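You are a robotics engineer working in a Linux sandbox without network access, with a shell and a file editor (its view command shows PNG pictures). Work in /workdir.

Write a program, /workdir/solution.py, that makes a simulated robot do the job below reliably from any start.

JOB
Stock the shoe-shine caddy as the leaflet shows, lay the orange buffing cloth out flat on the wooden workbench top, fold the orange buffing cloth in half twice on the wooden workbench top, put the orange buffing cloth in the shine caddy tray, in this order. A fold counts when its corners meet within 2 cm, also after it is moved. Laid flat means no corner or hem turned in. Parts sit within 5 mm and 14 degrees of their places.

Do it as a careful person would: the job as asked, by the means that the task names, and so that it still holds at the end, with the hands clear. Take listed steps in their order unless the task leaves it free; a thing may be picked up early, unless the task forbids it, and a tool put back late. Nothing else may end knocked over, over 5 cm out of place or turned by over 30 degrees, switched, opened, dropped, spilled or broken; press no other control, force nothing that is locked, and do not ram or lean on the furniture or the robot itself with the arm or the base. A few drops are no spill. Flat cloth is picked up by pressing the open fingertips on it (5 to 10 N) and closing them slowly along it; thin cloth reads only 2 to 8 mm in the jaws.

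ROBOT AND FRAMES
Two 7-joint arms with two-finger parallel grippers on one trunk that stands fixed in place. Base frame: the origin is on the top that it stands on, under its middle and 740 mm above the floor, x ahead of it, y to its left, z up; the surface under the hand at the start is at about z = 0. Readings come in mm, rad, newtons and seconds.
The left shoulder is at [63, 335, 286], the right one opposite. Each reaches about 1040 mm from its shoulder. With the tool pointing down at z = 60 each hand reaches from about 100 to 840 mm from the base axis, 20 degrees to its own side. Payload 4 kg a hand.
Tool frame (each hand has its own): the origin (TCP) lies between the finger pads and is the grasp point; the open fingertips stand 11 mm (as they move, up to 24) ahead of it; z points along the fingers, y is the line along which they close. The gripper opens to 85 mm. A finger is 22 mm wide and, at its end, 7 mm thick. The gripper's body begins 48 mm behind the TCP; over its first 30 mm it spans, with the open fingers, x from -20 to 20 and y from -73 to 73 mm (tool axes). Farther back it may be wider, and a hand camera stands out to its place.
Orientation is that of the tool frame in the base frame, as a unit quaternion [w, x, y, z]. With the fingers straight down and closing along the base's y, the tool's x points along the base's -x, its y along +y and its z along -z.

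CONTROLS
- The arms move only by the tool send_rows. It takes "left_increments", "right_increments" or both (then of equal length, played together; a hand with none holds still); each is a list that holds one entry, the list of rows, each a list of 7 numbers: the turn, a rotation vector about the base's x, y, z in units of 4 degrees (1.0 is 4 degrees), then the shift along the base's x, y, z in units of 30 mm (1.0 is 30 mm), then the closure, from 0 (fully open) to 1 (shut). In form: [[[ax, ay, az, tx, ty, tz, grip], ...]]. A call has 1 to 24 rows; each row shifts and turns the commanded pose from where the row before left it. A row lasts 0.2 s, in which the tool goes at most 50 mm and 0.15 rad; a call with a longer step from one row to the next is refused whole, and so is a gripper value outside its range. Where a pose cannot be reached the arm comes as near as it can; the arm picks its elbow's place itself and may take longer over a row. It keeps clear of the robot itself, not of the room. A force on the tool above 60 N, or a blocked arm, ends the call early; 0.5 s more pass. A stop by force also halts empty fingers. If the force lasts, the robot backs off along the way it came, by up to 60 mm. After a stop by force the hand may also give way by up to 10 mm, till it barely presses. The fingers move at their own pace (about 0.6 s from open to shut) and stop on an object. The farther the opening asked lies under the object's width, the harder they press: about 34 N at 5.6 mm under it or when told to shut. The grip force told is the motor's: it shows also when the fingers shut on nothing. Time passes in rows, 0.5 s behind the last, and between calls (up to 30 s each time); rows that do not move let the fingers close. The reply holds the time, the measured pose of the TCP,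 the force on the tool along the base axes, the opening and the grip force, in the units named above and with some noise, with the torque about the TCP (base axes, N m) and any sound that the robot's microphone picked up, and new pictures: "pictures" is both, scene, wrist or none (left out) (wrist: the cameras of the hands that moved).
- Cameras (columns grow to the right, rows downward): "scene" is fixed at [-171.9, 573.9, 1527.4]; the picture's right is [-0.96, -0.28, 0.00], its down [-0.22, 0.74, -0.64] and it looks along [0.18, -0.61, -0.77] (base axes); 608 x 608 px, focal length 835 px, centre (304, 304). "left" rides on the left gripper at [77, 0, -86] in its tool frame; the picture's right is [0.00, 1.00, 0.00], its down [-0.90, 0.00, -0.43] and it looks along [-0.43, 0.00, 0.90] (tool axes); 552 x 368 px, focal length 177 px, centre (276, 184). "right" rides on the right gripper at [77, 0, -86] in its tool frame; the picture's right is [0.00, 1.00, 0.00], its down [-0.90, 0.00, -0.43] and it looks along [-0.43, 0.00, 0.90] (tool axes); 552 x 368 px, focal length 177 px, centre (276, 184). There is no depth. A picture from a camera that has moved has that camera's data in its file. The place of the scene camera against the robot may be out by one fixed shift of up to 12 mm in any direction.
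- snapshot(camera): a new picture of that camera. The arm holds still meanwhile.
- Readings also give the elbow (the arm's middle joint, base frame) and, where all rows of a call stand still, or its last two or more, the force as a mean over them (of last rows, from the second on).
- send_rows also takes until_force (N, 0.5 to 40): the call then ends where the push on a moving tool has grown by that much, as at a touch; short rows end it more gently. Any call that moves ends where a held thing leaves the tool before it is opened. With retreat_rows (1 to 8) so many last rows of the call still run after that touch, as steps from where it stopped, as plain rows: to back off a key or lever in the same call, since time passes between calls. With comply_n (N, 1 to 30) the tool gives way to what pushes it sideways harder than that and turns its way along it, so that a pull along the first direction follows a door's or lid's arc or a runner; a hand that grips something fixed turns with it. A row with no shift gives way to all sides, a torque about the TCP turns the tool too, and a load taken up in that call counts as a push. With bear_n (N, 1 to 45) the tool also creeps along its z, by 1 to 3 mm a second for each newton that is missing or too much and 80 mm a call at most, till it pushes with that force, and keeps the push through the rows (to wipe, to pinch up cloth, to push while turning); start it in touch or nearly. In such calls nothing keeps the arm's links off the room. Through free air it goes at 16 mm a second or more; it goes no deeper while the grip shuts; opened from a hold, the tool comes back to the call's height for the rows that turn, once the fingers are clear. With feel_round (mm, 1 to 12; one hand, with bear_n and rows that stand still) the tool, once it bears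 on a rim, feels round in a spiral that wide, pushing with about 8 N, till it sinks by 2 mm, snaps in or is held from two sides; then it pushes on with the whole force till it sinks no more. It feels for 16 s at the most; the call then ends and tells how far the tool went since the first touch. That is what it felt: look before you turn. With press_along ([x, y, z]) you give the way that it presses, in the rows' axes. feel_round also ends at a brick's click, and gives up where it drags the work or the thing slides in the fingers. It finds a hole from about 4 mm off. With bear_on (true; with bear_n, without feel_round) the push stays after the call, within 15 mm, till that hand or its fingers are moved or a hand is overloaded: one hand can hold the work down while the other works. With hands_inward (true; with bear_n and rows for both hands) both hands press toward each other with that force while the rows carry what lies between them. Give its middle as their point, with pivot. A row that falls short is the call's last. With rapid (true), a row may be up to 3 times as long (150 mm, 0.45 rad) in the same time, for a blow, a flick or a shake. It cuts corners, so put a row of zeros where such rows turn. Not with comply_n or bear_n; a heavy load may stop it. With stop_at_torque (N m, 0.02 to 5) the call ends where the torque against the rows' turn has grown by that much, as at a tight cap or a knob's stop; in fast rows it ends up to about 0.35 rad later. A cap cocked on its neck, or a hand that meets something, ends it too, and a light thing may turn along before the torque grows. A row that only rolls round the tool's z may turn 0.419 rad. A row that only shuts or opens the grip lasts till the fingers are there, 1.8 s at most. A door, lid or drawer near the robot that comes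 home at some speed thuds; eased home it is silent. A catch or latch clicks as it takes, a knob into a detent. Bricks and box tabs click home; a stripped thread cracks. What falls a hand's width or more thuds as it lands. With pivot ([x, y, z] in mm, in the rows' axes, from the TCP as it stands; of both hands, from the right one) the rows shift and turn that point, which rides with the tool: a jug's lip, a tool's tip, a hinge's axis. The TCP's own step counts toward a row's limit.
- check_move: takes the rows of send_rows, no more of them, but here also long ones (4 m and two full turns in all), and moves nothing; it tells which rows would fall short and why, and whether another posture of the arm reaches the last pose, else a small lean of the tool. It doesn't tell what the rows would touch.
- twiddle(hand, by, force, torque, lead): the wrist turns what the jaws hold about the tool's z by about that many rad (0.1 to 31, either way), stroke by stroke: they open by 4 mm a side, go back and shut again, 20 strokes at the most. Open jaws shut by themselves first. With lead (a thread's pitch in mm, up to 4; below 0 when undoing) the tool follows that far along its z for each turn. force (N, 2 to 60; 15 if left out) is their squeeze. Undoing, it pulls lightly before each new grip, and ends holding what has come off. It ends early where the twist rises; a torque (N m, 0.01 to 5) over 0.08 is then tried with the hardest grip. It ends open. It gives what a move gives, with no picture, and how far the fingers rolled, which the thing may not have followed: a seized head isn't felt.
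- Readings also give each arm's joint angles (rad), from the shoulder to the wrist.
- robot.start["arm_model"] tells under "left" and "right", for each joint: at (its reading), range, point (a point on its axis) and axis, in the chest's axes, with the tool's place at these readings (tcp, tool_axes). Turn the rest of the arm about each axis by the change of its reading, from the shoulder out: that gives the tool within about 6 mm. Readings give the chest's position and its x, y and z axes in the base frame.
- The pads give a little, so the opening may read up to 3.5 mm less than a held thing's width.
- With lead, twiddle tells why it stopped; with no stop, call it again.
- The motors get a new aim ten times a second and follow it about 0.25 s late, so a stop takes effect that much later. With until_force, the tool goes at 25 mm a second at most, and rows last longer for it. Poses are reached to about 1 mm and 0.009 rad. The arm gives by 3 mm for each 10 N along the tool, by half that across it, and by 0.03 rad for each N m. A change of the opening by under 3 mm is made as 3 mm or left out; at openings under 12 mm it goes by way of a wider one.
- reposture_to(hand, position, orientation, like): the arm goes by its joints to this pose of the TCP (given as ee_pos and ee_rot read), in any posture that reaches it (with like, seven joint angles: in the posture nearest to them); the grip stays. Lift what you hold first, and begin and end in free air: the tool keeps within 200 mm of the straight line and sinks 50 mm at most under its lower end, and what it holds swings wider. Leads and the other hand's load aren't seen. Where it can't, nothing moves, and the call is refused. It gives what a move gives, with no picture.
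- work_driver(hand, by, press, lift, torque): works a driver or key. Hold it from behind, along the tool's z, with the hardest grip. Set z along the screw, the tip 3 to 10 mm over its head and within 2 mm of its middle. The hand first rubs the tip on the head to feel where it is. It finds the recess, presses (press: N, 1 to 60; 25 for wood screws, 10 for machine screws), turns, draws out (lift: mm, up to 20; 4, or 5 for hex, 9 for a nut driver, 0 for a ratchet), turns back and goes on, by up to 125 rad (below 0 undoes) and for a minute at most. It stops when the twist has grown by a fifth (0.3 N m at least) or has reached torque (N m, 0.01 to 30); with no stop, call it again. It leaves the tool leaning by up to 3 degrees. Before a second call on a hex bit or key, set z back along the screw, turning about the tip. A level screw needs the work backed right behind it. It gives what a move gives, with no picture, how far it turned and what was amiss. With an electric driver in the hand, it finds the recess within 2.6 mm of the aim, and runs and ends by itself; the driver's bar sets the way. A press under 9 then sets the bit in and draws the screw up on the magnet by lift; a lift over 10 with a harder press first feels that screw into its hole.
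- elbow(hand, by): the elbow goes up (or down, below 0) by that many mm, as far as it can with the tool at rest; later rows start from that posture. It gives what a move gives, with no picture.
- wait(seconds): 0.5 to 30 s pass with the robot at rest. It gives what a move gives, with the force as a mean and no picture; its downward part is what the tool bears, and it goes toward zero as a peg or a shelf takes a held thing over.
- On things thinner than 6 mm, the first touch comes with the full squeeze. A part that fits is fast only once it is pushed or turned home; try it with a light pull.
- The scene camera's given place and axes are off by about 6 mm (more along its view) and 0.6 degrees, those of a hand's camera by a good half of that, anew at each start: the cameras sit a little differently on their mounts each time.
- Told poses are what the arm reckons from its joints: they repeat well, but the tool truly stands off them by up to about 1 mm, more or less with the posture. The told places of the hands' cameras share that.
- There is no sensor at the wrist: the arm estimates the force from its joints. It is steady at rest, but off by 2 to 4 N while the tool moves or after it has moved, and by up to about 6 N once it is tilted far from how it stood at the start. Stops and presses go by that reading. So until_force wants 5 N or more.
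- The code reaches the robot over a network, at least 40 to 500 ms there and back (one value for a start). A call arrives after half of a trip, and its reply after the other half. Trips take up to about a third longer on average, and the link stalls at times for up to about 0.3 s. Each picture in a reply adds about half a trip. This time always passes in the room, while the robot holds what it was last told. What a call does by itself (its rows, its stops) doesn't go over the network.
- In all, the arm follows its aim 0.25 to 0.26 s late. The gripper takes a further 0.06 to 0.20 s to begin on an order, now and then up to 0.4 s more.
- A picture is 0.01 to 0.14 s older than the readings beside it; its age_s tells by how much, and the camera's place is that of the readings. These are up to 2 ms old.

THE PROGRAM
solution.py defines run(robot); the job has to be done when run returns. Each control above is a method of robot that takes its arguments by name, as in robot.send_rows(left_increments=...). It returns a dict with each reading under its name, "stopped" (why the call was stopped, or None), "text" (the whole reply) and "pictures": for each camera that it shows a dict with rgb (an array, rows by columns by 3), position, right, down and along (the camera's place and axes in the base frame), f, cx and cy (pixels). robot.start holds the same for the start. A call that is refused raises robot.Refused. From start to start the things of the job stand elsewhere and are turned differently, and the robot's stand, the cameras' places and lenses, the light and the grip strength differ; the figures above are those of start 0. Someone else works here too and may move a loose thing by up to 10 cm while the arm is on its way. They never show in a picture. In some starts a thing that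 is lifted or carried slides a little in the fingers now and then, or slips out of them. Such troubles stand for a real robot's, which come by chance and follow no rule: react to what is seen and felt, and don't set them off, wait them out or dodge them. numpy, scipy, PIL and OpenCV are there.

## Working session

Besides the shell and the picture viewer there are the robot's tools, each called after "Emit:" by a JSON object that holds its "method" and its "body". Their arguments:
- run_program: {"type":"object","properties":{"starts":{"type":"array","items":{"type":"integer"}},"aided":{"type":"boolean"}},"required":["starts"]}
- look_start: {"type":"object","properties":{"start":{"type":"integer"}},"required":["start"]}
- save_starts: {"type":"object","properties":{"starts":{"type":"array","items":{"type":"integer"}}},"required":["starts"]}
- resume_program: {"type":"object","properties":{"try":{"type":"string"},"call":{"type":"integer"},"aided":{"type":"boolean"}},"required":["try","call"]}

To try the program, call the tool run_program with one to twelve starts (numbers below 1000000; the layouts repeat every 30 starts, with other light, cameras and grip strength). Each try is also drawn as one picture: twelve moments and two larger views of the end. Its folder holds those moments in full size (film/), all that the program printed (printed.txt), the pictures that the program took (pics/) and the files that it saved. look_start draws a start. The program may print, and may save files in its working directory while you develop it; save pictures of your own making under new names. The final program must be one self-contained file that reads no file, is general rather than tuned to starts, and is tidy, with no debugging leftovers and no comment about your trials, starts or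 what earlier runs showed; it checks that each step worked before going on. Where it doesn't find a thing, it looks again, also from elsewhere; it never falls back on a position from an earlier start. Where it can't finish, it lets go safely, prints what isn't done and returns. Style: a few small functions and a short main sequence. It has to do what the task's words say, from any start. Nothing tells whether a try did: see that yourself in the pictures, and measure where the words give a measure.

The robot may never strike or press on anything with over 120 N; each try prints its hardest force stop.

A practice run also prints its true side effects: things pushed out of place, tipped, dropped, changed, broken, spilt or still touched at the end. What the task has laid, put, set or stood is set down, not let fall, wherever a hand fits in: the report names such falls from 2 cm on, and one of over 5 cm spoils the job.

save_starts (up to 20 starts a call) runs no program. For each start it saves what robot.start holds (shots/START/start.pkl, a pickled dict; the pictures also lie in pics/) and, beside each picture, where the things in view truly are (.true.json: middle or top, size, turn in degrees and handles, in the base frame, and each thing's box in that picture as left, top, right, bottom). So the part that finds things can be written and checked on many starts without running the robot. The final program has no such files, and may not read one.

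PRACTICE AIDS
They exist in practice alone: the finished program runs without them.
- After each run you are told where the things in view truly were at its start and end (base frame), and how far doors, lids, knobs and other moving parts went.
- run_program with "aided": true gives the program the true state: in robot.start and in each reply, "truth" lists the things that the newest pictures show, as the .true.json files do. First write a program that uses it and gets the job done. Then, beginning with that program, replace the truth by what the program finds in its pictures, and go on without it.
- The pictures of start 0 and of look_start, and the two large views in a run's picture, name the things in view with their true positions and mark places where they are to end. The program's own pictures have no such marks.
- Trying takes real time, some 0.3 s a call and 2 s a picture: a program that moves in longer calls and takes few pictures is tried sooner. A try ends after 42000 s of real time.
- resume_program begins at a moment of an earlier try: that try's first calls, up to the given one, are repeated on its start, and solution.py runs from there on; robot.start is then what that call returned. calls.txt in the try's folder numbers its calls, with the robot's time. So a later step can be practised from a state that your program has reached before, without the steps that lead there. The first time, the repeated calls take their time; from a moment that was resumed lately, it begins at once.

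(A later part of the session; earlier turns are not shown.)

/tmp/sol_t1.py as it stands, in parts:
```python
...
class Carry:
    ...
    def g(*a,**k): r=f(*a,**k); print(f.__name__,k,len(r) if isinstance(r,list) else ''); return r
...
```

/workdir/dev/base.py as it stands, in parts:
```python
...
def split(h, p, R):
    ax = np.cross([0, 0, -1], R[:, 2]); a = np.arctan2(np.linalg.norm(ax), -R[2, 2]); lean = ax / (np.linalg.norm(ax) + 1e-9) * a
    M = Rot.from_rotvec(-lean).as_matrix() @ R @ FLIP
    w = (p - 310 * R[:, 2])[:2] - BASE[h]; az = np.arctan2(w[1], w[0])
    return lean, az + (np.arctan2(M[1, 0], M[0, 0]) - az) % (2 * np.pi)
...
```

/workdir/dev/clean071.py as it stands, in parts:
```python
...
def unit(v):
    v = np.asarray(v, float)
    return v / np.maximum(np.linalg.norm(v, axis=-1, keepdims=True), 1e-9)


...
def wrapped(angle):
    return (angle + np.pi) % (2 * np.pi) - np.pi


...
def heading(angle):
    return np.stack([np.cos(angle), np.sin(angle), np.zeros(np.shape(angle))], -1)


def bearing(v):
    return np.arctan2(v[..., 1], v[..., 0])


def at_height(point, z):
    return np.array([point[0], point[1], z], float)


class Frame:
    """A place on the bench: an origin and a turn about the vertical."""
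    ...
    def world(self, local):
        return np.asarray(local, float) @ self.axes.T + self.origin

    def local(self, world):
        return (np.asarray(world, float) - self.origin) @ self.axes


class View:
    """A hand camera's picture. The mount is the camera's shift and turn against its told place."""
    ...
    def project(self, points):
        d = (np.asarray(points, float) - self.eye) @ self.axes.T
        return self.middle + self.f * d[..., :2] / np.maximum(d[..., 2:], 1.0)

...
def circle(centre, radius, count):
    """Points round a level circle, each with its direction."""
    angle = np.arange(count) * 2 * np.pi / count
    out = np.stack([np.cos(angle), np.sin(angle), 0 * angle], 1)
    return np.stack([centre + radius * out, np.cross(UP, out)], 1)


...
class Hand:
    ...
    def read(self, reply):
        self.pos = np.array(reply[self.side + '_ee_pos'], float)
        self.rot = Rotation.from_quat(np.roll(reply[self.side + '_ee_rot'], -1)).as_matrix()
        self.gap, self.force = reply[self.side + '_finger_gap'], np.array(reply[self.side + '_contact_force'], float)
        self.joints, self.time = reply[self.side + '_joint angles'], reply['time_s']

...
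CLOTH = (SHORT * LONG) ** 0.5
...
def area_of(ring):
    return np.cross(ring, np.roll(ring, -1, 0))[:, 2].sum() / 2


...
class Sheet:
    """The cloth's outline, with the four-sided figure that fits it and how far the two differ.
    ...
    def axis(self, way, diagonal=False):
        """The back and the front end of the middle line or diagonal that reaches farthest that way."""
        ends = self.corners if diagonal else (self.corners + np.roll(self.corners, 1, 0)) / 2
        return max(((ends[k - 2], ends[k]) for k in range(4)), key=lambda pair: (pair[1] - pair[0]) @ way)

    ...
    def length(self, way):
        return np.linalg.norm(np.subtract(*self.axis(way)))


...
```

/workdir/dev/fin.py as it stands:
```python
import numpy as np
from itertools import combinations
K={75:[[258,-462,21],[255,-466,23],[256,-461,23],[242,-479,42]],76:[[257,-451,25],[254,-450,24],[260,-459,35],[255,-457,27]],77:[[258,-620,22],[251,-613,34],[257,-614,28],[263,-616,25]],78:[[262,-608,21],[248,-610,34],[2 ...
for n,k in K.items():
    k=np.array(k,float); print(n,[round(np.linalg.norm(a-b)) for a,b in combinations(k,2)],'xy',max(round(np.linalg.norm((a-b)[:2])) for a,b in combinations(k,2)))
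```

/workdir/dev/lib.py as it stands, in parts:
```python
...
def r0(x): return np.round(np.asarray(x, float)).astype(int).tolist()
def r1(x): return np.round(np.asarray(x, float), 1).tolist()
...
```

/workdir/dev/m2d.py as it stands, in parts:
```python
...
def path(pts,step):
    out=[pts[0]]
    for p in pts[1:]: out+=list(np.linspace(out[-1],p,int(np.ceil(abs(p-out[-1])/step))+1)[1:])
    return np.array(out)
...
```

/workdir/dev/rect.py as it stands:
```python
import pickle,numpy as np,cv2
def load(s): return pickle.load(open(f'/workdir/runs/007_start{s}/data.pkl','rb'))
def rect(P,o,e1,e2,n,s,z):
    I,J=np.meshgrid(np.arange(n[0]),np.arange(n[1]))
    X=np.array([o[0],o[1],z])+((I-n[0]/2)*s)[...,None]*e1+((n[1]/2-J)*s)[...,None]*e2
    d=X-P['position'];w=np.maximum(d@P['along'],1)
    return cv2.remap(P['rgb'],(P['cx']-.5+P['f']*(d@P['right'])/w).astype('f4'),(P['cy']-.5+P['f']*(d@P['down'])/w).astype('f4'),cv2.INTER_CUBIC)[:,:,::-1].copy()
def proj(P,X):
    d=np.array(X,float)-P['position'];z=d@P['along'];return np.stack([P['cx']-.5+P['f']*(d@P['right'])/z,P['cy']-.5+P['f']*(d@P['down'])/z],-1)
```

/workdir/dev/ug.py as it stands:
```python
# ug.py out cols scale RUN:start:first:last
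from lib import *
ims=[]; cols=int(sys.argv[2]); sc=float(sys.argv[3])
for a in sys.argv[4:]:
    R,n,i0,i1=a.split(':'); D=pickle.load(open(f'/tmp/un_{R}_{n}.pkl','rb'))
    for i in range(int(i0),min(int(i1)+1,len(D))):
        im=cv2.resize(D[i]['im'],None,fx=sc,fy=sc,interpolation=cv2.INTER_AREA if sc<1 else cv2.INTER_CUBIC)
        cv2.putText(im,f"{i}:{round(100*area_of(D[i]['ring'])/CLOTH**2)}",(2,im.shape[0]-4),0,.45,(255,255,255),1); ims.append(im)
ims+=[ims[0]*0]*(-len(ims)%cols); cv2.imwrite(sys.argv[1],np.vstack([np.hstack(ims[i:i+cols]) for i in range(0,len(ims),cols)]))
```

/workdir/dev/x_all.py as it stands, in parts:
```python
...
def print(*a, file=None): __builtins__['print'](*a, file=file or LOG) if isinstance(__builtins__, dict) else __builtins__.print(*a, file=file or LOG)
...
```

View /workdir/view/g.png

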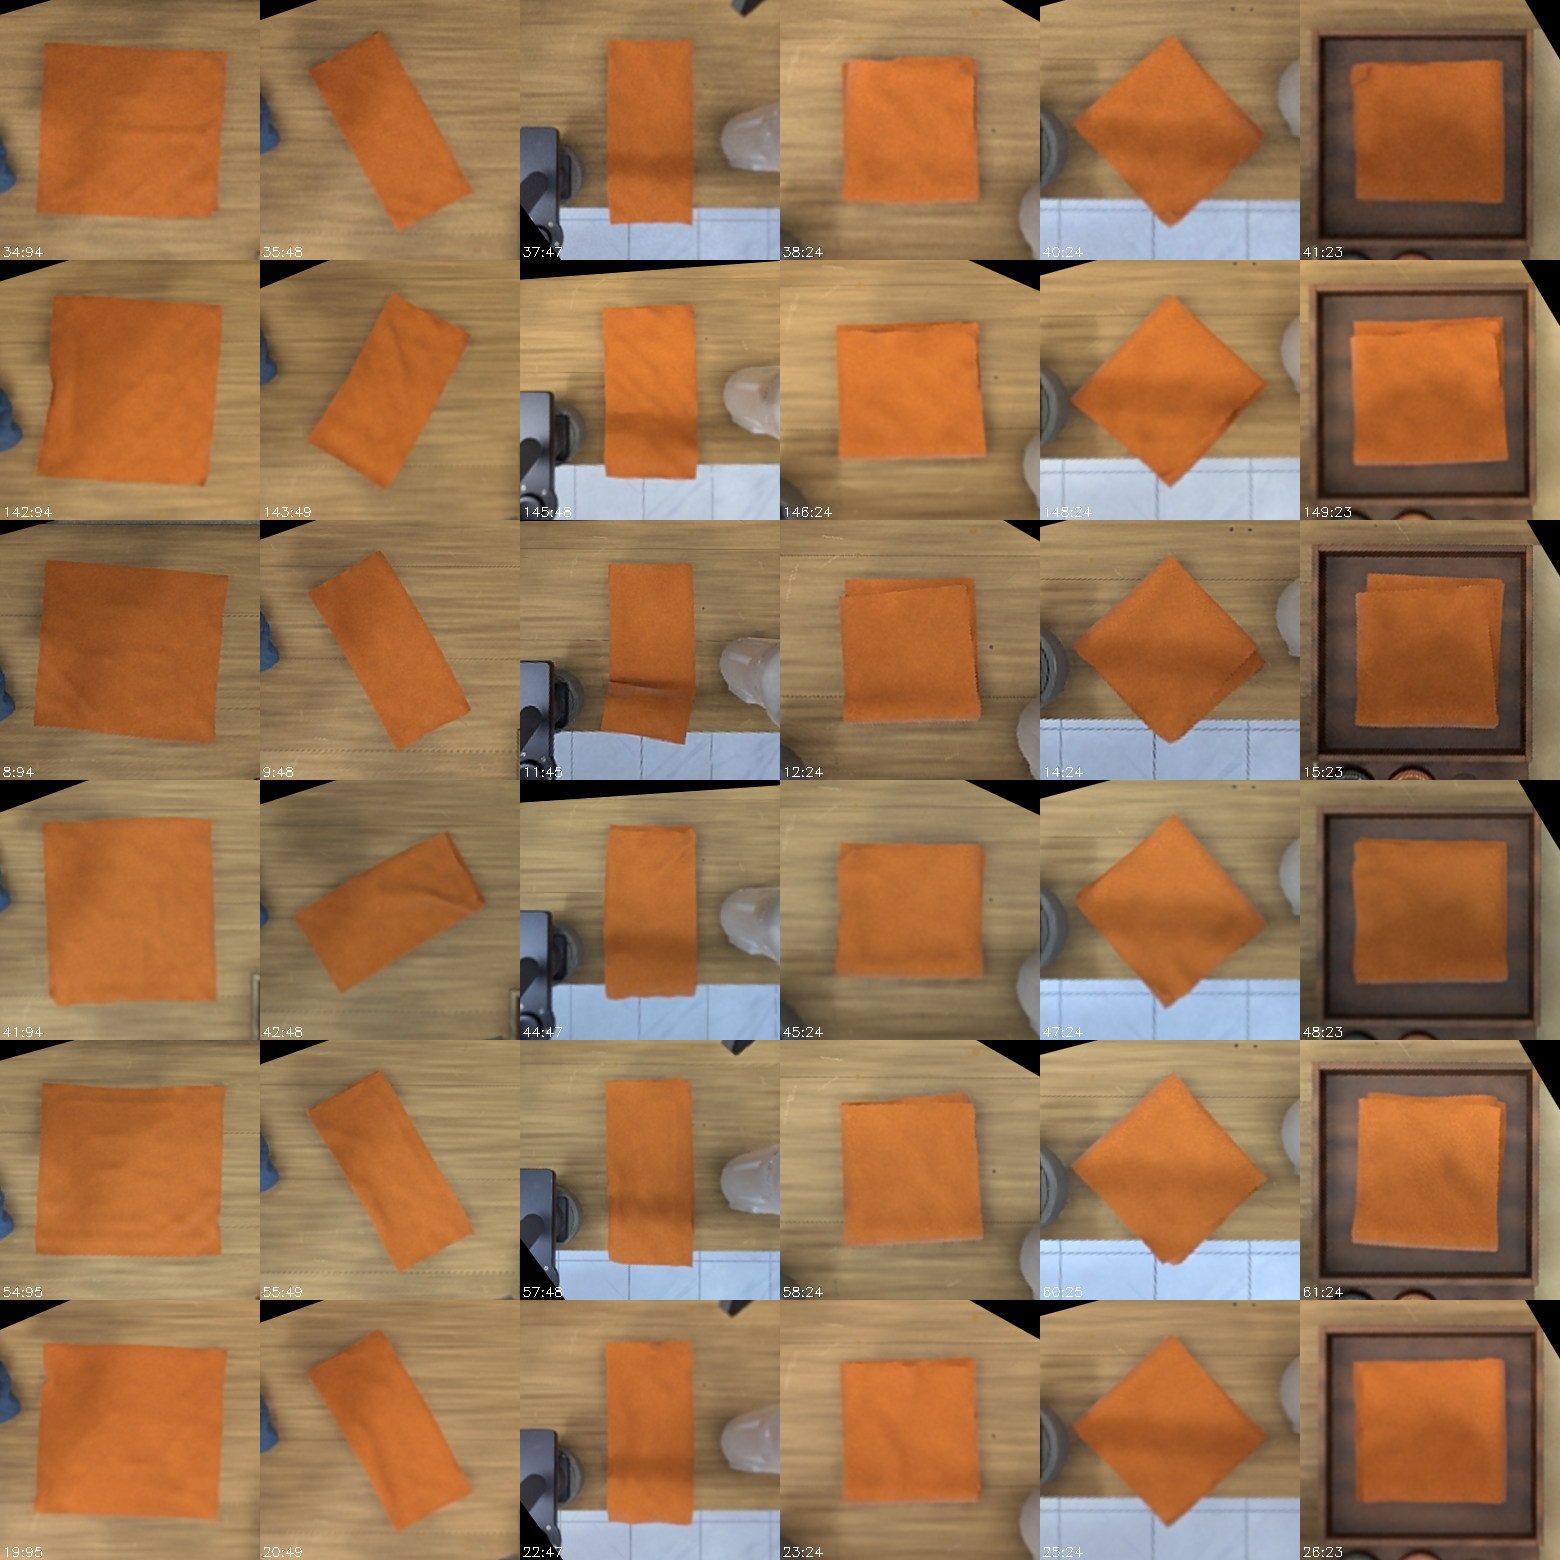

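View /workdir/view/g2.png

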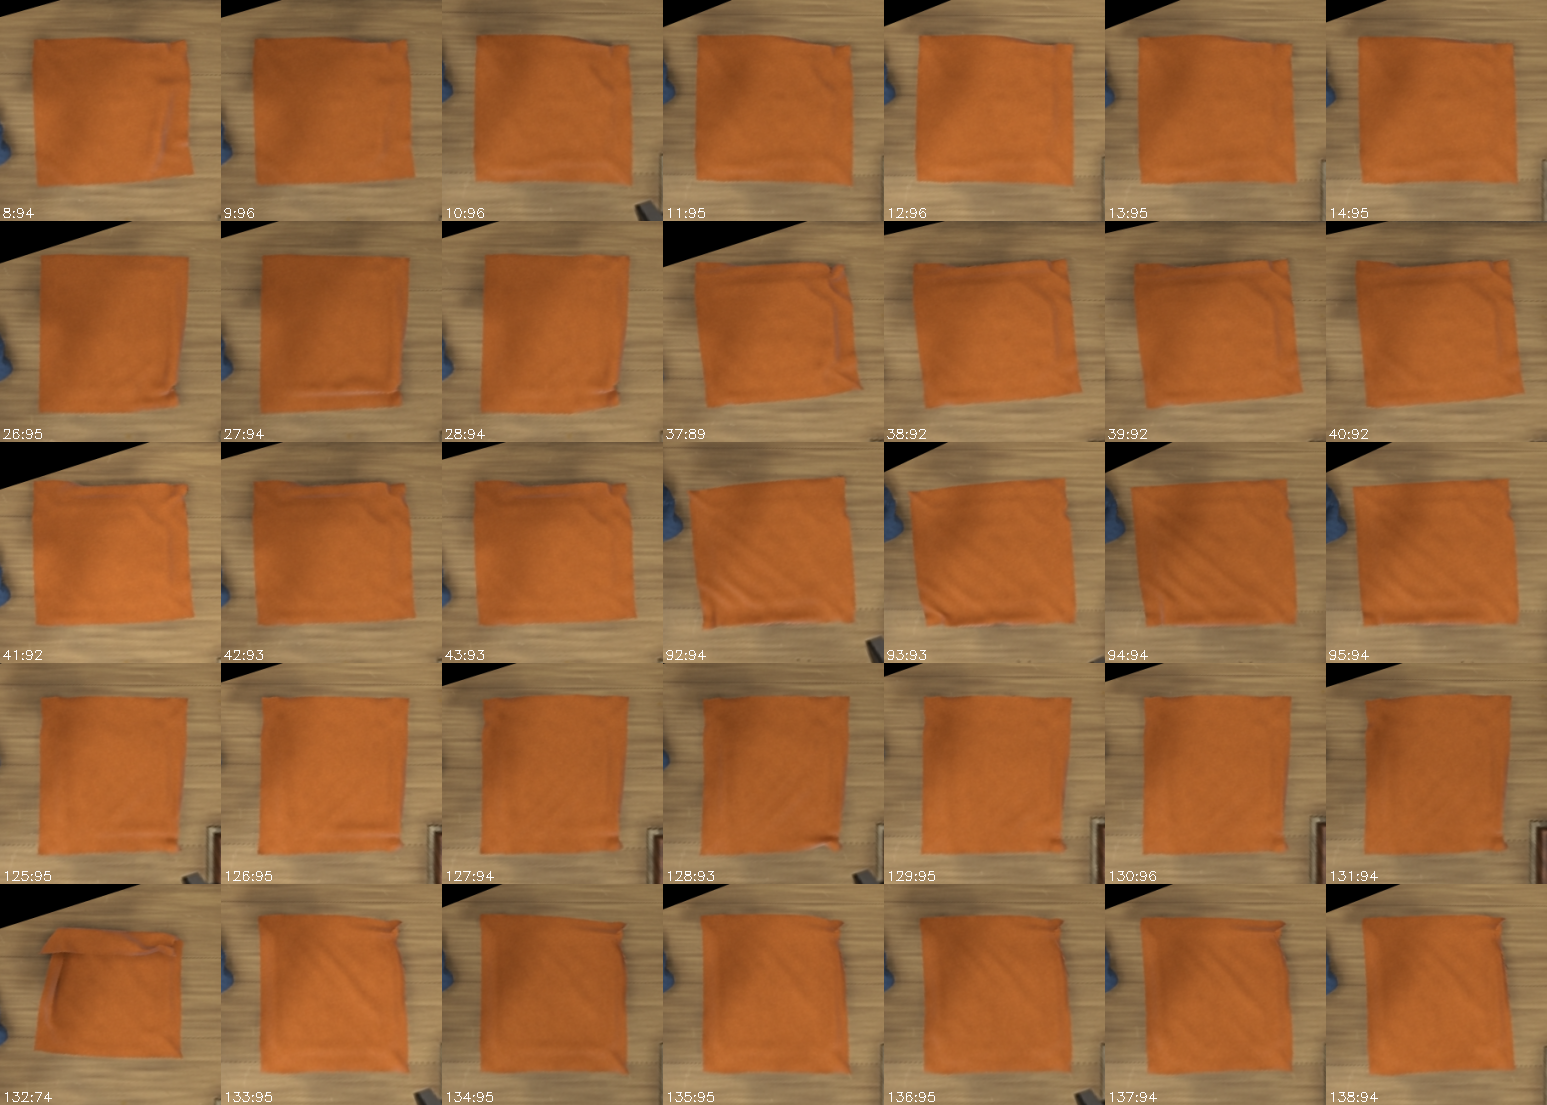

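```bash
cd /workdir/dev
python3 ug.py /workdir/view/g.png 6 1.0 071:76:13:15 071:76:37:39 071:76:45:47 071:82:20:22 071:75:11:19 071:79:98:106 071:85:12:17 071:86:18:23
```

```text
(no output)
```

View /workdir/view/g.png

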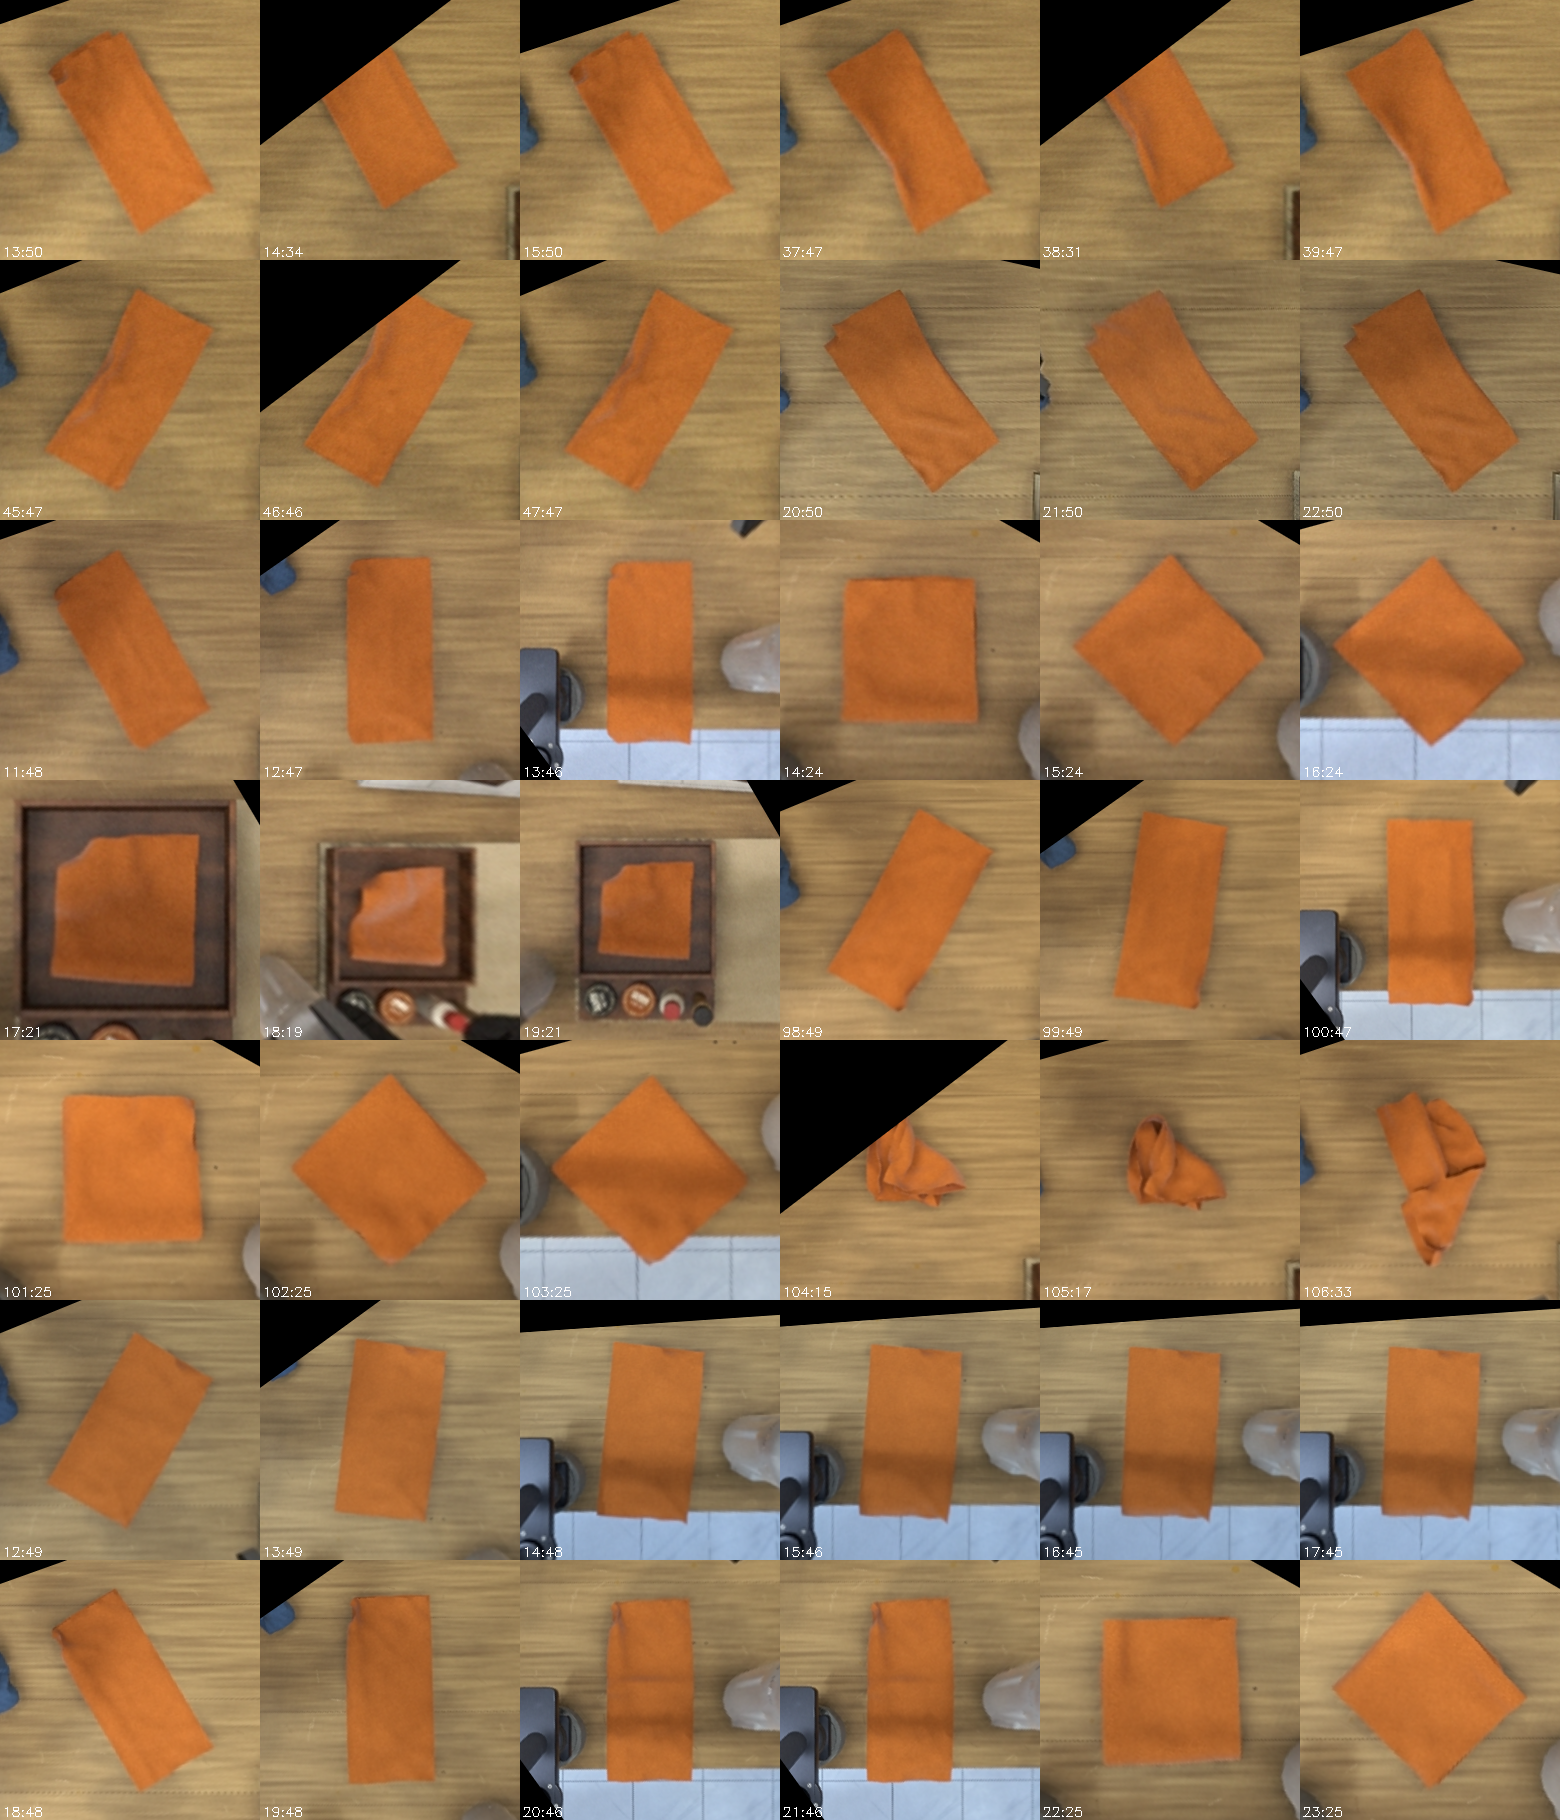

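```bash
cd /workdir/dev; cat > uv.py <<'E'
from lib import *
def view_of(e,gap=36):
    f=e['file']; p={a:np.array(v) if isinstance(v,list) else v for a,v in json.load(open(f)).items()}; p['rgb']=cv2.imread(f[:-4]+'png')[:,:,::-1].copy()
    rot=np.array([p['right'],p['down'],p['along']]).T@np.array([[0,1,0],[-.903,0,-.43],[-.43,0,.903]]); pos=p['position']-rot@[77,0,-86]
    return View(p,pos,rot,gap,np.zeros(6))
def seq(R,n): return pickle.load(open(f'/tmp/un_{R}_{n}.pkl','rb'))
E
python3 - <<'E'
from uv import *
exec(open('fin.py').read().split('for n,k')[0])
for n,i in ((76,13),(76,37),(76,45),(82,20),(85,12),(85,13),(85,14),(85,15),(85,16),(85,17),(85,18),(85,42),(85,43),(85,44),(83,9),(83,10),(83,11),(83,12),(79,143),(79,145),(79,146),(86,18),(86,19),(86,20),(86,21)):
    S=Sheet(seq('071',n)[i]['ring']); b,f=S.axis(np.array([-1.,0,0])); print(n,i,r0(S.sides),'blunt',r0(S.blunt),'rag',r0(S.ragged),r0(b[:2]),r0(f[:2]),r1(np.degrees(wrapped(bearing(f-b)-np.pi))))
ims=[]
for n,k in K.items():
    k=np.array(k,float); e=seq('071',n)[-1]; v=view_of(e); S=Sheet(e['ring']); c=k.mean(0); d=unit(at_height(c-S.middle,0)); F=Frame(*(c-30*d)[:2],bearing(d)-np.pi/2)
    N=260; s=.5; I,J=np.meshgrid(np.arange(N),np.arange(N)); uv=v.project(F.world(np.stack([(I-N/2)*s,(N/2-J)*s,I*0+24],-1))).astype('f4')
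    im=cv2.remap(v.picture['rgb'],uv[...,0],uv[...,1],cv2.INTER_CUBIC)[:,:,::-1].astype('f4'); m=np.median(im[150:200,100:160,2]); im=np.clip((im/m)**2.5*200,0,255).astype('u1').copy()
    for j,q in enumerate(F.local(k)): cv2.putText(im,str(int(k[j,2])),(int(N/2+q[0]/s),int(N/2-q[1]/s)),0,.3,(255,255,0),1); cv2.circle(im,(int(N/2+q[0]/s),int(N/2-q[1]/s)),1,(255,255,255),-1)
    cv2.putText(im,str(n),(2,N-4),0,.5,(255,255,255),1); ims.append(im)
ims+=[ims[0]*0]; cv2.imwrite('/workdir/view/g.png',np.vstack([np.hstack(ims[i:i+6]) for i in (0,6)]))
E
```

```text
76 13 [146, 323, 144, 322] blunt [3, 3, 15, 9] rag [2, 12, 13, 6] [580, -111] [300, -271] 29.7
76 37 [129, 317, 147, 311] blunt [1, 4, 8, 1] rag [14, 6, 4, 15] [575, -116] [305, -275] 30.4
76 45 [318, 138, 314, 136] blunt [4, 6, 1, 0] rag [5, 11, 12, 6] [528, -277] [257, -115] -30.8
82 20 [140, 313, 154, 324] blunt [4, 1, 4, 19] rag [2, 10, 14, 14] [462, -133] [317, -109] -9.7
85 12 [288, 157, 295, 156] blunt [3, 4, 4, 3] rag [3, 2, 2, 2] [517, -266] [264, -119] -30.2
85 13 [287, 156, 295, 154] blunt [4, 4, 4, 5] rag [3, 2, 3, 2] [454, -178] [165, -142] -7.1
85 14 [281, 154, 291, 156] blunt [8, 4, 2, 7] rag [6, 3, 4, 5] [226, -175] [-59, -146] -5.9
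85 15 [275, 154, 283, 156] blunt [8, 5, 4, 8] rag [7, 3, 6, 6] [212, -172] [-66, -149] -4.6
85 16 [269, 155, 278, 154] blunt [8, 5, 3, 8] rag [7, 2, 6, 5] [211, -168] [-62, -152] -3.3
85 17 [269, 155, 278, 154] blunt [9, 5, 4, 8] rag [7, 3, 5, 7] [211, -167] [-62, -153] -3.0
85 18 [267, 155, 274, 154] blunt [8, 4, 4, 6] rag [6, 3, 4, 6] [210, -165] [-60, -155] -2.1
85 42 [290, 147, 298, 159] blunt [4, 5, 9, 7] rag [3, 5, 7, 5] [512, -337] [364, -83] -59.7
85 43 [291, 150, 296, 156] blunt [4, 6, 8, 4] rag [4, 5, 5, 2] [436, -164] [143, -157] -1.4
85 44 [159, 279, 148, 289] blunt [10, 10, 5, 7] rag [8, 7, 4, 8] [216, -163] [-69, -163] -0.0
83 9 [145, 313, 143, 306] blunt [0, 6, 6, 2] rag [3, 5, 3, 2] [562, -121] [293, -274] 29.5
83 10 [146, 307, 143, 311] blunt [3, 5, 3, 4] rag [3, 3, 2, 2] [447, -170] [138, -174] 0.8
83 11 [302, 140, 277, 148] blunt [19, 6, 1, 2] rag [15, 4, 9, 13] [222, -168] [-67, -164] -0.7
83 12 [148, 151, 145, 153] blunt [3, 3, 3, 7] rag [1, 1, 4, 6] [225, -157] [73, -163] 2.1
79 143 [300, 152, 287, 158] blunt [7, 5, 1, 1] rag [5, 3, 3, 5] [515, -269] [259, -127] -29.0
79 145 [158, 293, 152, 282] blunt [8, 11, 6, 1] rag [7, 9, 4, 5] [209, -157] [-78, -162] 0.9
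79 146 [159, 145, 152, 143] blunt [3, 3, 3, 4] rag [2, 2, 2, 2] [215, -155] [71, -163] 2.9
86 18 [149, 316, 137, 314] blunt [6, 3, 7, 7] rag [4, 4, 5, 7] [574, -123] [302, -281] 30.3
86 19 [149, 313, 137, 317] blunt [9, 3, 7, 8] rag [5, 4, 4, 7] [460, -174] [146, -176] 0.4
86 20 [149, 305, 137, 301] blunt [9, 8, 8, 6] rag [5, 7, 5, 8] [239, -158] [-64, -155] -0.5
86 21 [306, 136, 301, 149] blunt [9, 9, 5, 9] rag [8, 5, 7, 7] [239, -160] [-65, -156] -0.8
```

View /workdir/view/g.png

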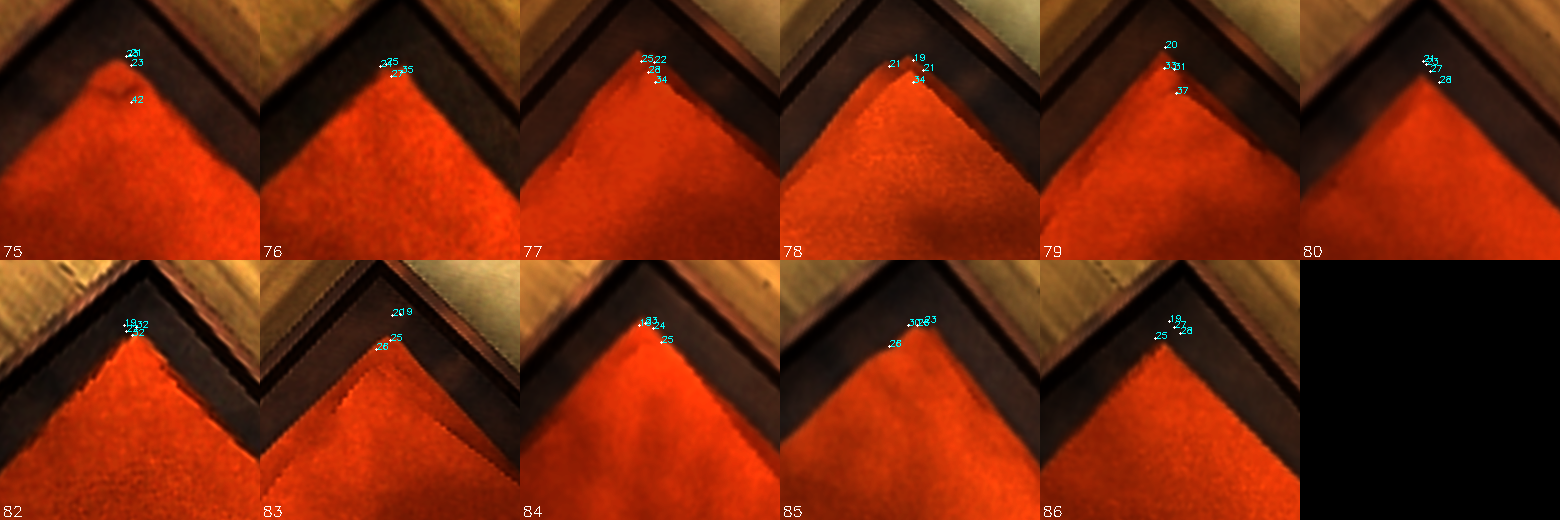

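```bash
cd /workdir/dev; cat > a91.py <<'E'
from uv import *
for run in sys.argv[1:]:
  for d in sorted(glob.glob(f'/workdir/runs/{run}_start*')):
    try: D,mount,wood,cad=pickle.load(open(d+'/data.pkl','rb'))
    except Exception: continue
    for e in D:
        if e['tag']=='flat': S0=Sheet(e['ring'])
        if e['tag']=='laid': L=Frame(*e['lane'])
        if e['tag']=='hang': H=e
        if e['tag']=='f1':
            S1=Sheet(e['ring']); x=L.local(H['K']); o=np.lexsort((x[:,0],x[:,1]>0)); k=L.local(e['K'])[o]; upper=o[[0,2]]
            print(f"\n{d.split('start')[-1]} {S0.share:.2f}/{S0.lacking.max():.0f} f1 up-low",r0((k[0]-k[1])[:2]),r0((k[2]-k[3])[:2]),'L',r0(np.sort(S1.sides)),end=' ')
        if e['tag']=='slid': SL=e
        if e['tag']=='f2':
            B=Frame(0,0,cad[2]+np.pi/2); S2=Sheet(e['ring']); moved=np.argsort(B.local(SL['K'])[:,0])[:2]; k=B.local(e['K']-S2.middle); k[:,1]*=np.sign(k[:,1].mean())
            order=sorted(range(4),key=lambda j:(3-(j in upper)) if j in moved else (j in upper)); k=k[order]
            print('f2 x',r0(k[1:,0]-k[0,0]),'y',r0(k[1:,1]-k[0,1]),'miss',r0(2*S2.length(B.axes[:,0])-np.sort(S1.sides)[2:].mean()),end=' ')
        if e['tag']=='f3':
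            S3=Sheet(e['ring']); u=unit(at_height(e['K'].mean(0)-S3.middle,0)); k=Frame(0,0,bearing(u)).local(e['K'])[order]
            if np.ptp(k[:,0])<50: print('tray d',r0(k[1:,0]-k[0,0]),'lat',r0(k[1:,1]-k[0,1]),'flip'*int(k[0,2]>k[3,2]),end='')
E
python3 a91.py 056 057 058 059; python3 - <<'E'
import sys; sys.path.insert(0,'/workdir/dev')
from uv import *
exec(open('fin.py').read().split('for n,k')[0]); print()
for n,k in K.items():
    k=np.array(k,float); D=seq('071',n); S=Sheet(D[-1]['ring']); u=unit(at_height(k.mean(0)-S.middle,0)); k=Frame(0,0,bearing(u)).local(k); k=k[np.argsort(k[:,2])]
    i=max(j for j,e in enumerate(D) if area_of(e['ring'])/CLOTH**2>.4); S2=Sheet(D[i+1]['ring']); i0=max(j for j,e in enumerate(D) if area_of(e['ring'])/CLOTH**2>.8); S1=Sheet(D[i0+1]['ring'])
    w=heading(np.pi/4*(n%30 in LAYOUT_B)); print(n,'d',r0(k[1:,0]-k[0,0]),'lat',r0(k[1:,1]-k[0,1]),'L',r0(np.sort(S1.sides)),'miss',r0(2*S2.length(w)-np.sort(S1.sides)[2:].mean()),'tray',r0(S.sides))
E
```

```text
75 d [-5, -1, -23] lat [-1, 2, 0] L [143, 144, 311, 316] miss -4 tray [148, 144, 152, 136]
76 d [1, -5, -3] lat [-3, -5, -10] L [145, 146, 312, 316] miss 5 tray [152, 147, 153, 143]
77 d [0, -5, -10] lat [6, 3, -1] L [156, 157, 290, 298] miss -2 tray [156, 146, 158, 143]
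78 d [-3, -5, -11] lat [12, -5, 0] L [143, 144, 317, 319] miss -8 tray [155, 150, 149, 142]
79 d [-11, -11, -23] lat [-5, 0, -6] L [152, 158, 287, 300] miss -5 tray [152, 144, 151, 142]
80 d [-1, -5, -11] lat [-1, -3, -8] L [143, 146, 312, 318] miss -10 tray [151, 145, 150, 139]
82 d [-3, -1, -5] lat [-1, -6, -4] L [143, 145, 314, 317] miss 1 tray [144, 150, 145, 156]
83 d [0, -13, -17] lat [4, 5, 12] L [143, 145, 306, 313] miss -5 tray [147, 144, 153, 143]
84 d [1, -2, -9] lat [-3, -7, -11] L [153, 160, 295, 299] miss -4 tray [154, 141, 157, 143]
85 d [-12, -2, -1] lat [17, 4, 8] L [147, 159, 290, 298] miss -7 tray [154, 137, 154, 144]
86 d [-9, -3, -6] lat [7, -3, -5] L [137, 149, 314, 316] miss -5 tray [147, 148, 153, 142]Traceback (most recent call last):
  File "/workdir/dev/a91.py", line 11, in <module>
    S1=Sheet(e['ring']); x=L.local(H['K']); o=np.lexsort((x[:,0],x[:,1]>0)); k=L.local(e['K'])[o]; upper=o[[0,2]]
                           ^
NameError: name 'L' is not defined
```

```bash
cd /workdir/dev; python3 a91.py 057 058 059; echo; grep -h -A3 "at grip" ../runs/058_start{43,44,47,48,52,54}/log.txt | cut -c1-210 | head -48
```

```text
32 0.97/9 f1 up-low [-1, -5] [-2, -4] L [142, 148, 316, 317] f2 x [5, -49, 6] y [1, -62, 0] miss -1 
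33 0.98/5 f1 up-low [-5, 3] [-5, 1] L [156, 156, 293, 296] f2 x [-3, 9, 7] y [5, 0, -6] miss 0 tray d [-1, 4, -4] lat [-2, 6, 6] 
34 0.96/7 f1 up-low [-4, -5] [-3, -4] L [142, 145, 314, 316] f2 x [4, 2, 9] y [3, 5, -2] miss 2 tray d [2, 4, -1] lat [2, 2, 7] 
36 0.97/10 f1 up-low [1, 1] [-1, -4] L [153, 159, 293, 294] f2 x [-1, 4, 4] y [1, 1, -3] miss -1 tray d [0, 0, -2] lat [2, 2, 4] 
42 0.97/6 f1 up-low [-4, 1] [-4, 1] L [156, 158, 292, 296] f2 x [2, 8, -180] y [1, -11, 45] miss 74 
8 0.97/7 f1 up-low [0, 0] [0, -4] L [144, 145, 310, 317] f2 x [0, 10, 8] y [-1, 0, 5] miss 1 tray d [-4, 4, 3] lat [1, 5, 4] 
35 0.97/6 f1 up-low [-54, -44] [-8, -2] L [144, 146, 312, 316] f2 x [45, 48, 49] y [54, 55, 49] miss 0 
37 0.95/12 f1 up-low [-3, -3] [-1, -9] L [155, 156, 289, 298] f2 x [3, -49, -23] y [1, -50, 3] miss 17 
43 0.95/11 f1 up-low [-7, 8] [-3, 2] L [141, 145, 313, 318] f2 x [-4, -1, -8] y [5, 3, 4] miss 0 tray d [-1, -4, -9] lat [-6, 1, -6] 
44 0.96/7 f1 up-low [-3, -2] [-2, -4] L [153, 158, 292, 293] f2 x [2, -3, 0] y [3, 6, 4] miss -4 tray d [1, -2, -4] lat [2, -2, -4] 
45 0.96/8 f1 up-low [2, 14] [-3, 1] L [155, 156, 292, 294] f2 x [-13, 3, 3] y [-2, 2, -3] miss 2 tray d [-3, 3, -4] lat [-1, 1, 2] 
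45 0.96/7 f1 up-low [-4, 2] [29, 3] L [155, 157, 293, 294] f2 x [0, 3, 0] y [4, -9, 6] miss -2 tray d [0, -6, -1] lat [-1, 5, -1] 
46 0.97/7 f1 up-low [0, 2] [-3, 1] L [155, 156, 293, 294] f2 x [-1, 0, -12] y [1, 2, -3] miss -1 tray d [16, 15, 8] lat [3, 3, -2] 
47 0.96/9 f1 up-low [-2, -6] [-5, -6] L [143, 147, 314, 316] f2 x [6, 8, 10] y [2, 4, -1] miss 2 tray d [1, 4, -3] lat [3, 2, 7] 
47 0.97/7 f1 up-low [-6, -1] [-14, 10] L [127, 142, 311, 314] 
48 0.97/6 f1 up-low [-3, -2] [-1, -5] L [154, 158, 295, 298] f2 x [2, -3, 0] y [2, -2, -4] miss -4 tray d [0, -8, -10] lat [4, 4, 4] 
52 0.97/7 f1 up-low [4, -5] [-8, 4] L [155, 158, 293, 296] f2 x [1, 1, -5] y [-4, -3, -9] miss -6 tray d [-1, 1, 0] lat [-2, -2, -3] flip
54 0.95/13 f1 up-low [1, 1] [-6, -6] L [143, 148, 311, 313] f2 x [-2, 8, 11] y [-1, 0, -6] miss 7 tray d [4, 10, 10] lat [0, -6, -8] flip
59 0.97/7 f1 up-low [-1, 4] [-15, 13] L [140, 148, 314, 317] f2 x [0, 26, -28] y [1, -43, -28] miss -35 
62 0.97/5 f1 up-low [-18, -4] [2, 2] L [145, 147, 313, 315] f2 x [7, 18, 12] y [17, 13, 15] miss 3 tray d [16, 24, 21] lat [8, 1, 7] flip
62 0.94/12 f1 up-low [-6, -6] [-4, -11] L [142, 149, 310, 318] 
9 0.45/165 f1 up-low [-287, -78] [284, 74] L [154, 156, 292, 296] f2 x [-1, 1, 4] y [9, -6, 6] miss -2 
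  at grip [6, 8, 4] [[23, 66, 11], [20, 65, -3], [-293, 61, 5], [-284, 69, 5]] 316 2.4
  at f2 [-273, 6, 15] [[-293, 63, 16], [-284, 64, 23], [-295, 60, 5], [-292, 65, 9]] 21 2.4
25 f2 t1883 share 0.25 sides [146, 155, 145, 161] blunt [2, 4, 6, 6] rag 4 | open 0.27 top 17 [[-294, 64, 4], [-287, 65, 15], [-295, 61, 3], [-291, 66, 2]] spread 15
caddy 1900 [[-0.1, 0.5, 0.0], [-0.4, 0.5, 0.0]] 0.6 [0.6, 0.8]
--
  at grip [6, -4, 4] [[28, -6, 8], [26, -11, 8], [27, -2, 6], [28, -9, 7]] 9 4.0
  at hang [-254, -48, 275] [[-246, -48, 297], [-248, -54, 294], [-244, -48, 295], [-244, -56, 296]] 9 4.0
  at laid [-1, 0, 46] [[17, 1, 62], [14, -5, 60], [17, -1, 60], [16, -8, 61]] 9 4.0
28 f3 t2029 share 0.23 sides [142, 153, 143, 150] blunt [2, 3, 6, 2] rag 4 | open 0.26 top 33 [[27, 0, 24], [22, -6, 31], [31, -1, 22], [30, -6, 23]] spread 14
--
  at grip [7, 8, 4] [[21, 77, 7], [-271, 80, 3], [-270, 77, 1], [23, 74, -5]] 294 2.4
  at f2 [-255, 13, 14] [[-271, 81, 10], [-275, 78, 4], [-273, 76, 1], [-270, 79, 22]] 21 2.4
15 f2 t1306 share 0.25 sides [160, 141, 155, 147] blunt [3, 4, 2, 4] rag 3 | open 0.27 top 19 [[-270, 82, 4], [-275, 79, 3], [-273, 76, 1], [-273, 80, 10]] spread 10
caddy 1323 [[-0.2, 0.1, 0.0], [-0.1, 0.1, 0.0]] 0.68 [-0.1, 0.8]
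--
  at grip [6, 3, 4] [[30, 3, 9], [30, 10, 8], [27, 10, 7], [32, 3, 10]] 9 4.0
  at hang [-255, -49, 275] [[-246, -49, 297], [-244, -44, 300], [-245, -45, 296], [-246, -48, 299]] 6 4.0
  at laid [0, 0, 46] [[18, -2, 63], [20, 3, 64], [19, 2, 61], [19, 0, 65]] 5 4.0
18 f3 t1462 share 0.23 sides [142, 156, 141, 151] blunt [3, 5, 3, 3] rag 3 | open 0.26 top 36 [[30, 0, 23], [33, 4, 22], [33, 2, 19], [29, -2, 30]] spread 12
--
  at grip [5, 10, 4] [[29, 64, -2], [24, 71, 2], [-288, 68, 5], [-282, 66, 3]] 317 2.4
  at f2 [-271, 8, 15] [[-290, 63, 27], [-290, 69, 15], [-289, 67, 5], [-283, 66, 3]] 25 2.4
11 f2 t1196 share 0.25 sides [149, 157, 145, 160] blunt [3, 3, 4, 5] rag 3 | open 0.26 top 15 [[-293, 65, 11], [-291, 70, 6], [-289, 68, 4], [-283, 66, 2]] spread 13
caddy 1215 [[0.1, -0.2, 0.0], [0.2, -0.2, 0.0]] 0.64 [0.6, 0.2]
--
  at grip [6, -3, 4] [[31, 0, 10], [33, -5, 9], [30, -3, 8], [25, -5, 6]] 9 4.4
  at hang [-126, 176, 275] [[-119, 168, 298], [-128, 166, 300], [-126, 166, 297], [-132, 168, 293]] 14 4.0
  at laid [-78, -79, 47] [[-71, -96, 64], [-80, -98, 65], [-79, -96, 61], [-84, -94, 58]] 15 4.0
14 f3 t1359 share 0.24 sides [154, 141, 154, 146] blunt [4, 4, 4, 5] rag 3 | open 0.26 top 34 [[-76, -106, 29], [-81, -112, 25], [-81, -110, 23], [-83, -109, 20]] spread 12
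--
  at grip [6, 7, 4] [[-271, 73, 14], [22, 67, 1], [26, 65, -4], [-268, 70, 1]] 298 2.4
  at f2 [-250, 8, 14] [[-272, 72, 14], [-266, 68, 14], [-266, 65, 28], [-270, 70, 1]] 28 2.4
14 f2 t1445 share 0.25 sides [161, 146, 154, 146] blunt [6, 4, 3, 4] rag 4 | open 0.26 top 17 [[-272, 73, 9], [-267, 69, 9], [-270, 67, 10], [-270, 71, 1]] spread 10
caddy 1463 [[-0.3, -0.6, -0.0], [0.1, -0.6, -0.0]] 0.72 [-0.4, -0.6]
--
  at grip [6, -2, 5] [[33, -3, 9], [27, -5, 8], [27, -6, 9], [29, -4, 7]] 7 4.0
  at hang [-127, 176, 275] [[-127, 166, 298], [-126, 170, 293], [-127, 169, 294], [-133, 165, 297]] 9 4.0
  at laid [-79, -79, 48] [[-79, -98, 63], [-79, -93, 60], [-79, -93, 62], [-85, -97, 62]] 7 4.0
17 f3 t1601 share 0.24 sides [154, 143, 161, 142] blunt [3, 3, 3, 9] rag 6 | open 0.27 top 35 [[-79, -114, 27], [-79, -105, 27], [-79, -104, 29], [-84, -114, 19]] spread 15
--
  at grip [6, 16, 4] [[23, 78, 12], [-264, 86, 1], [-269, 82, 1], [18, 71, 10]] 293 2.5
  at f2 [-253, 21, 15] [[-270, 81, 13], [-268, 86, 1], [-269, 82, 1], [-261, 76, 20]] 23 2.5
14 f2 t1255 share 0.24 sides [160, 144, 153, 145] blunt [5, 5, 3, 3] rag 3 | open 0.26 top 19 [[-269, 83, 6], [-268, 86, 1], [-269, 82, 1], [-263, 77, 8]] spread 13
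caddy 1272 [[0.4, -0.2, 0.0], [0.6, 0.0, 0.0]] 0.59 [0.1, -0.9]
--
  at grip [7, 7, 4] [[31, 7, 9], [32, 4, 8], [31, 8, 6], [28, 7, 9]] 5 4.7
  at hang [-255, -48, 275] [[-245, -47, 297], [-246, -44, 298], [-246, -50, 299], [-246, -47, 293]] 7 4.7
  at laid [0, 0, 47] [[18, 2, 62], [18, 5, 63], [19, -1, 65], [16, 1, 59]] 7 4.7
```

```bash
cd /workdir/dev
grep -n "depth - behind" old058/p5* old060/p5* p5_cloth.py; python3 ug.py /workdir/view/g.png 9 0.66 071:79:20:88
```

```text
old058/p5_cloth.py:634:    rows = np.add(TAKING + FOLDING + [(depth - behind - 3, 0, 15, -0.8)], [0, V['aside'] * hem_side, 0, 0])
old060/p5_cloth.py:657:    rows = np.add(TAKING + FOLDING + [(depth - behind - 3, 0, 15, -0.8)], [0, 12 * hem_side, 0, 0])
p5_cloth.py:746:    rows = np.add(TAKING + FOLDING + [(depth - behind - 3, 0, 15, -0.8)], [0, 12 * hem_side, 0, 0])
```

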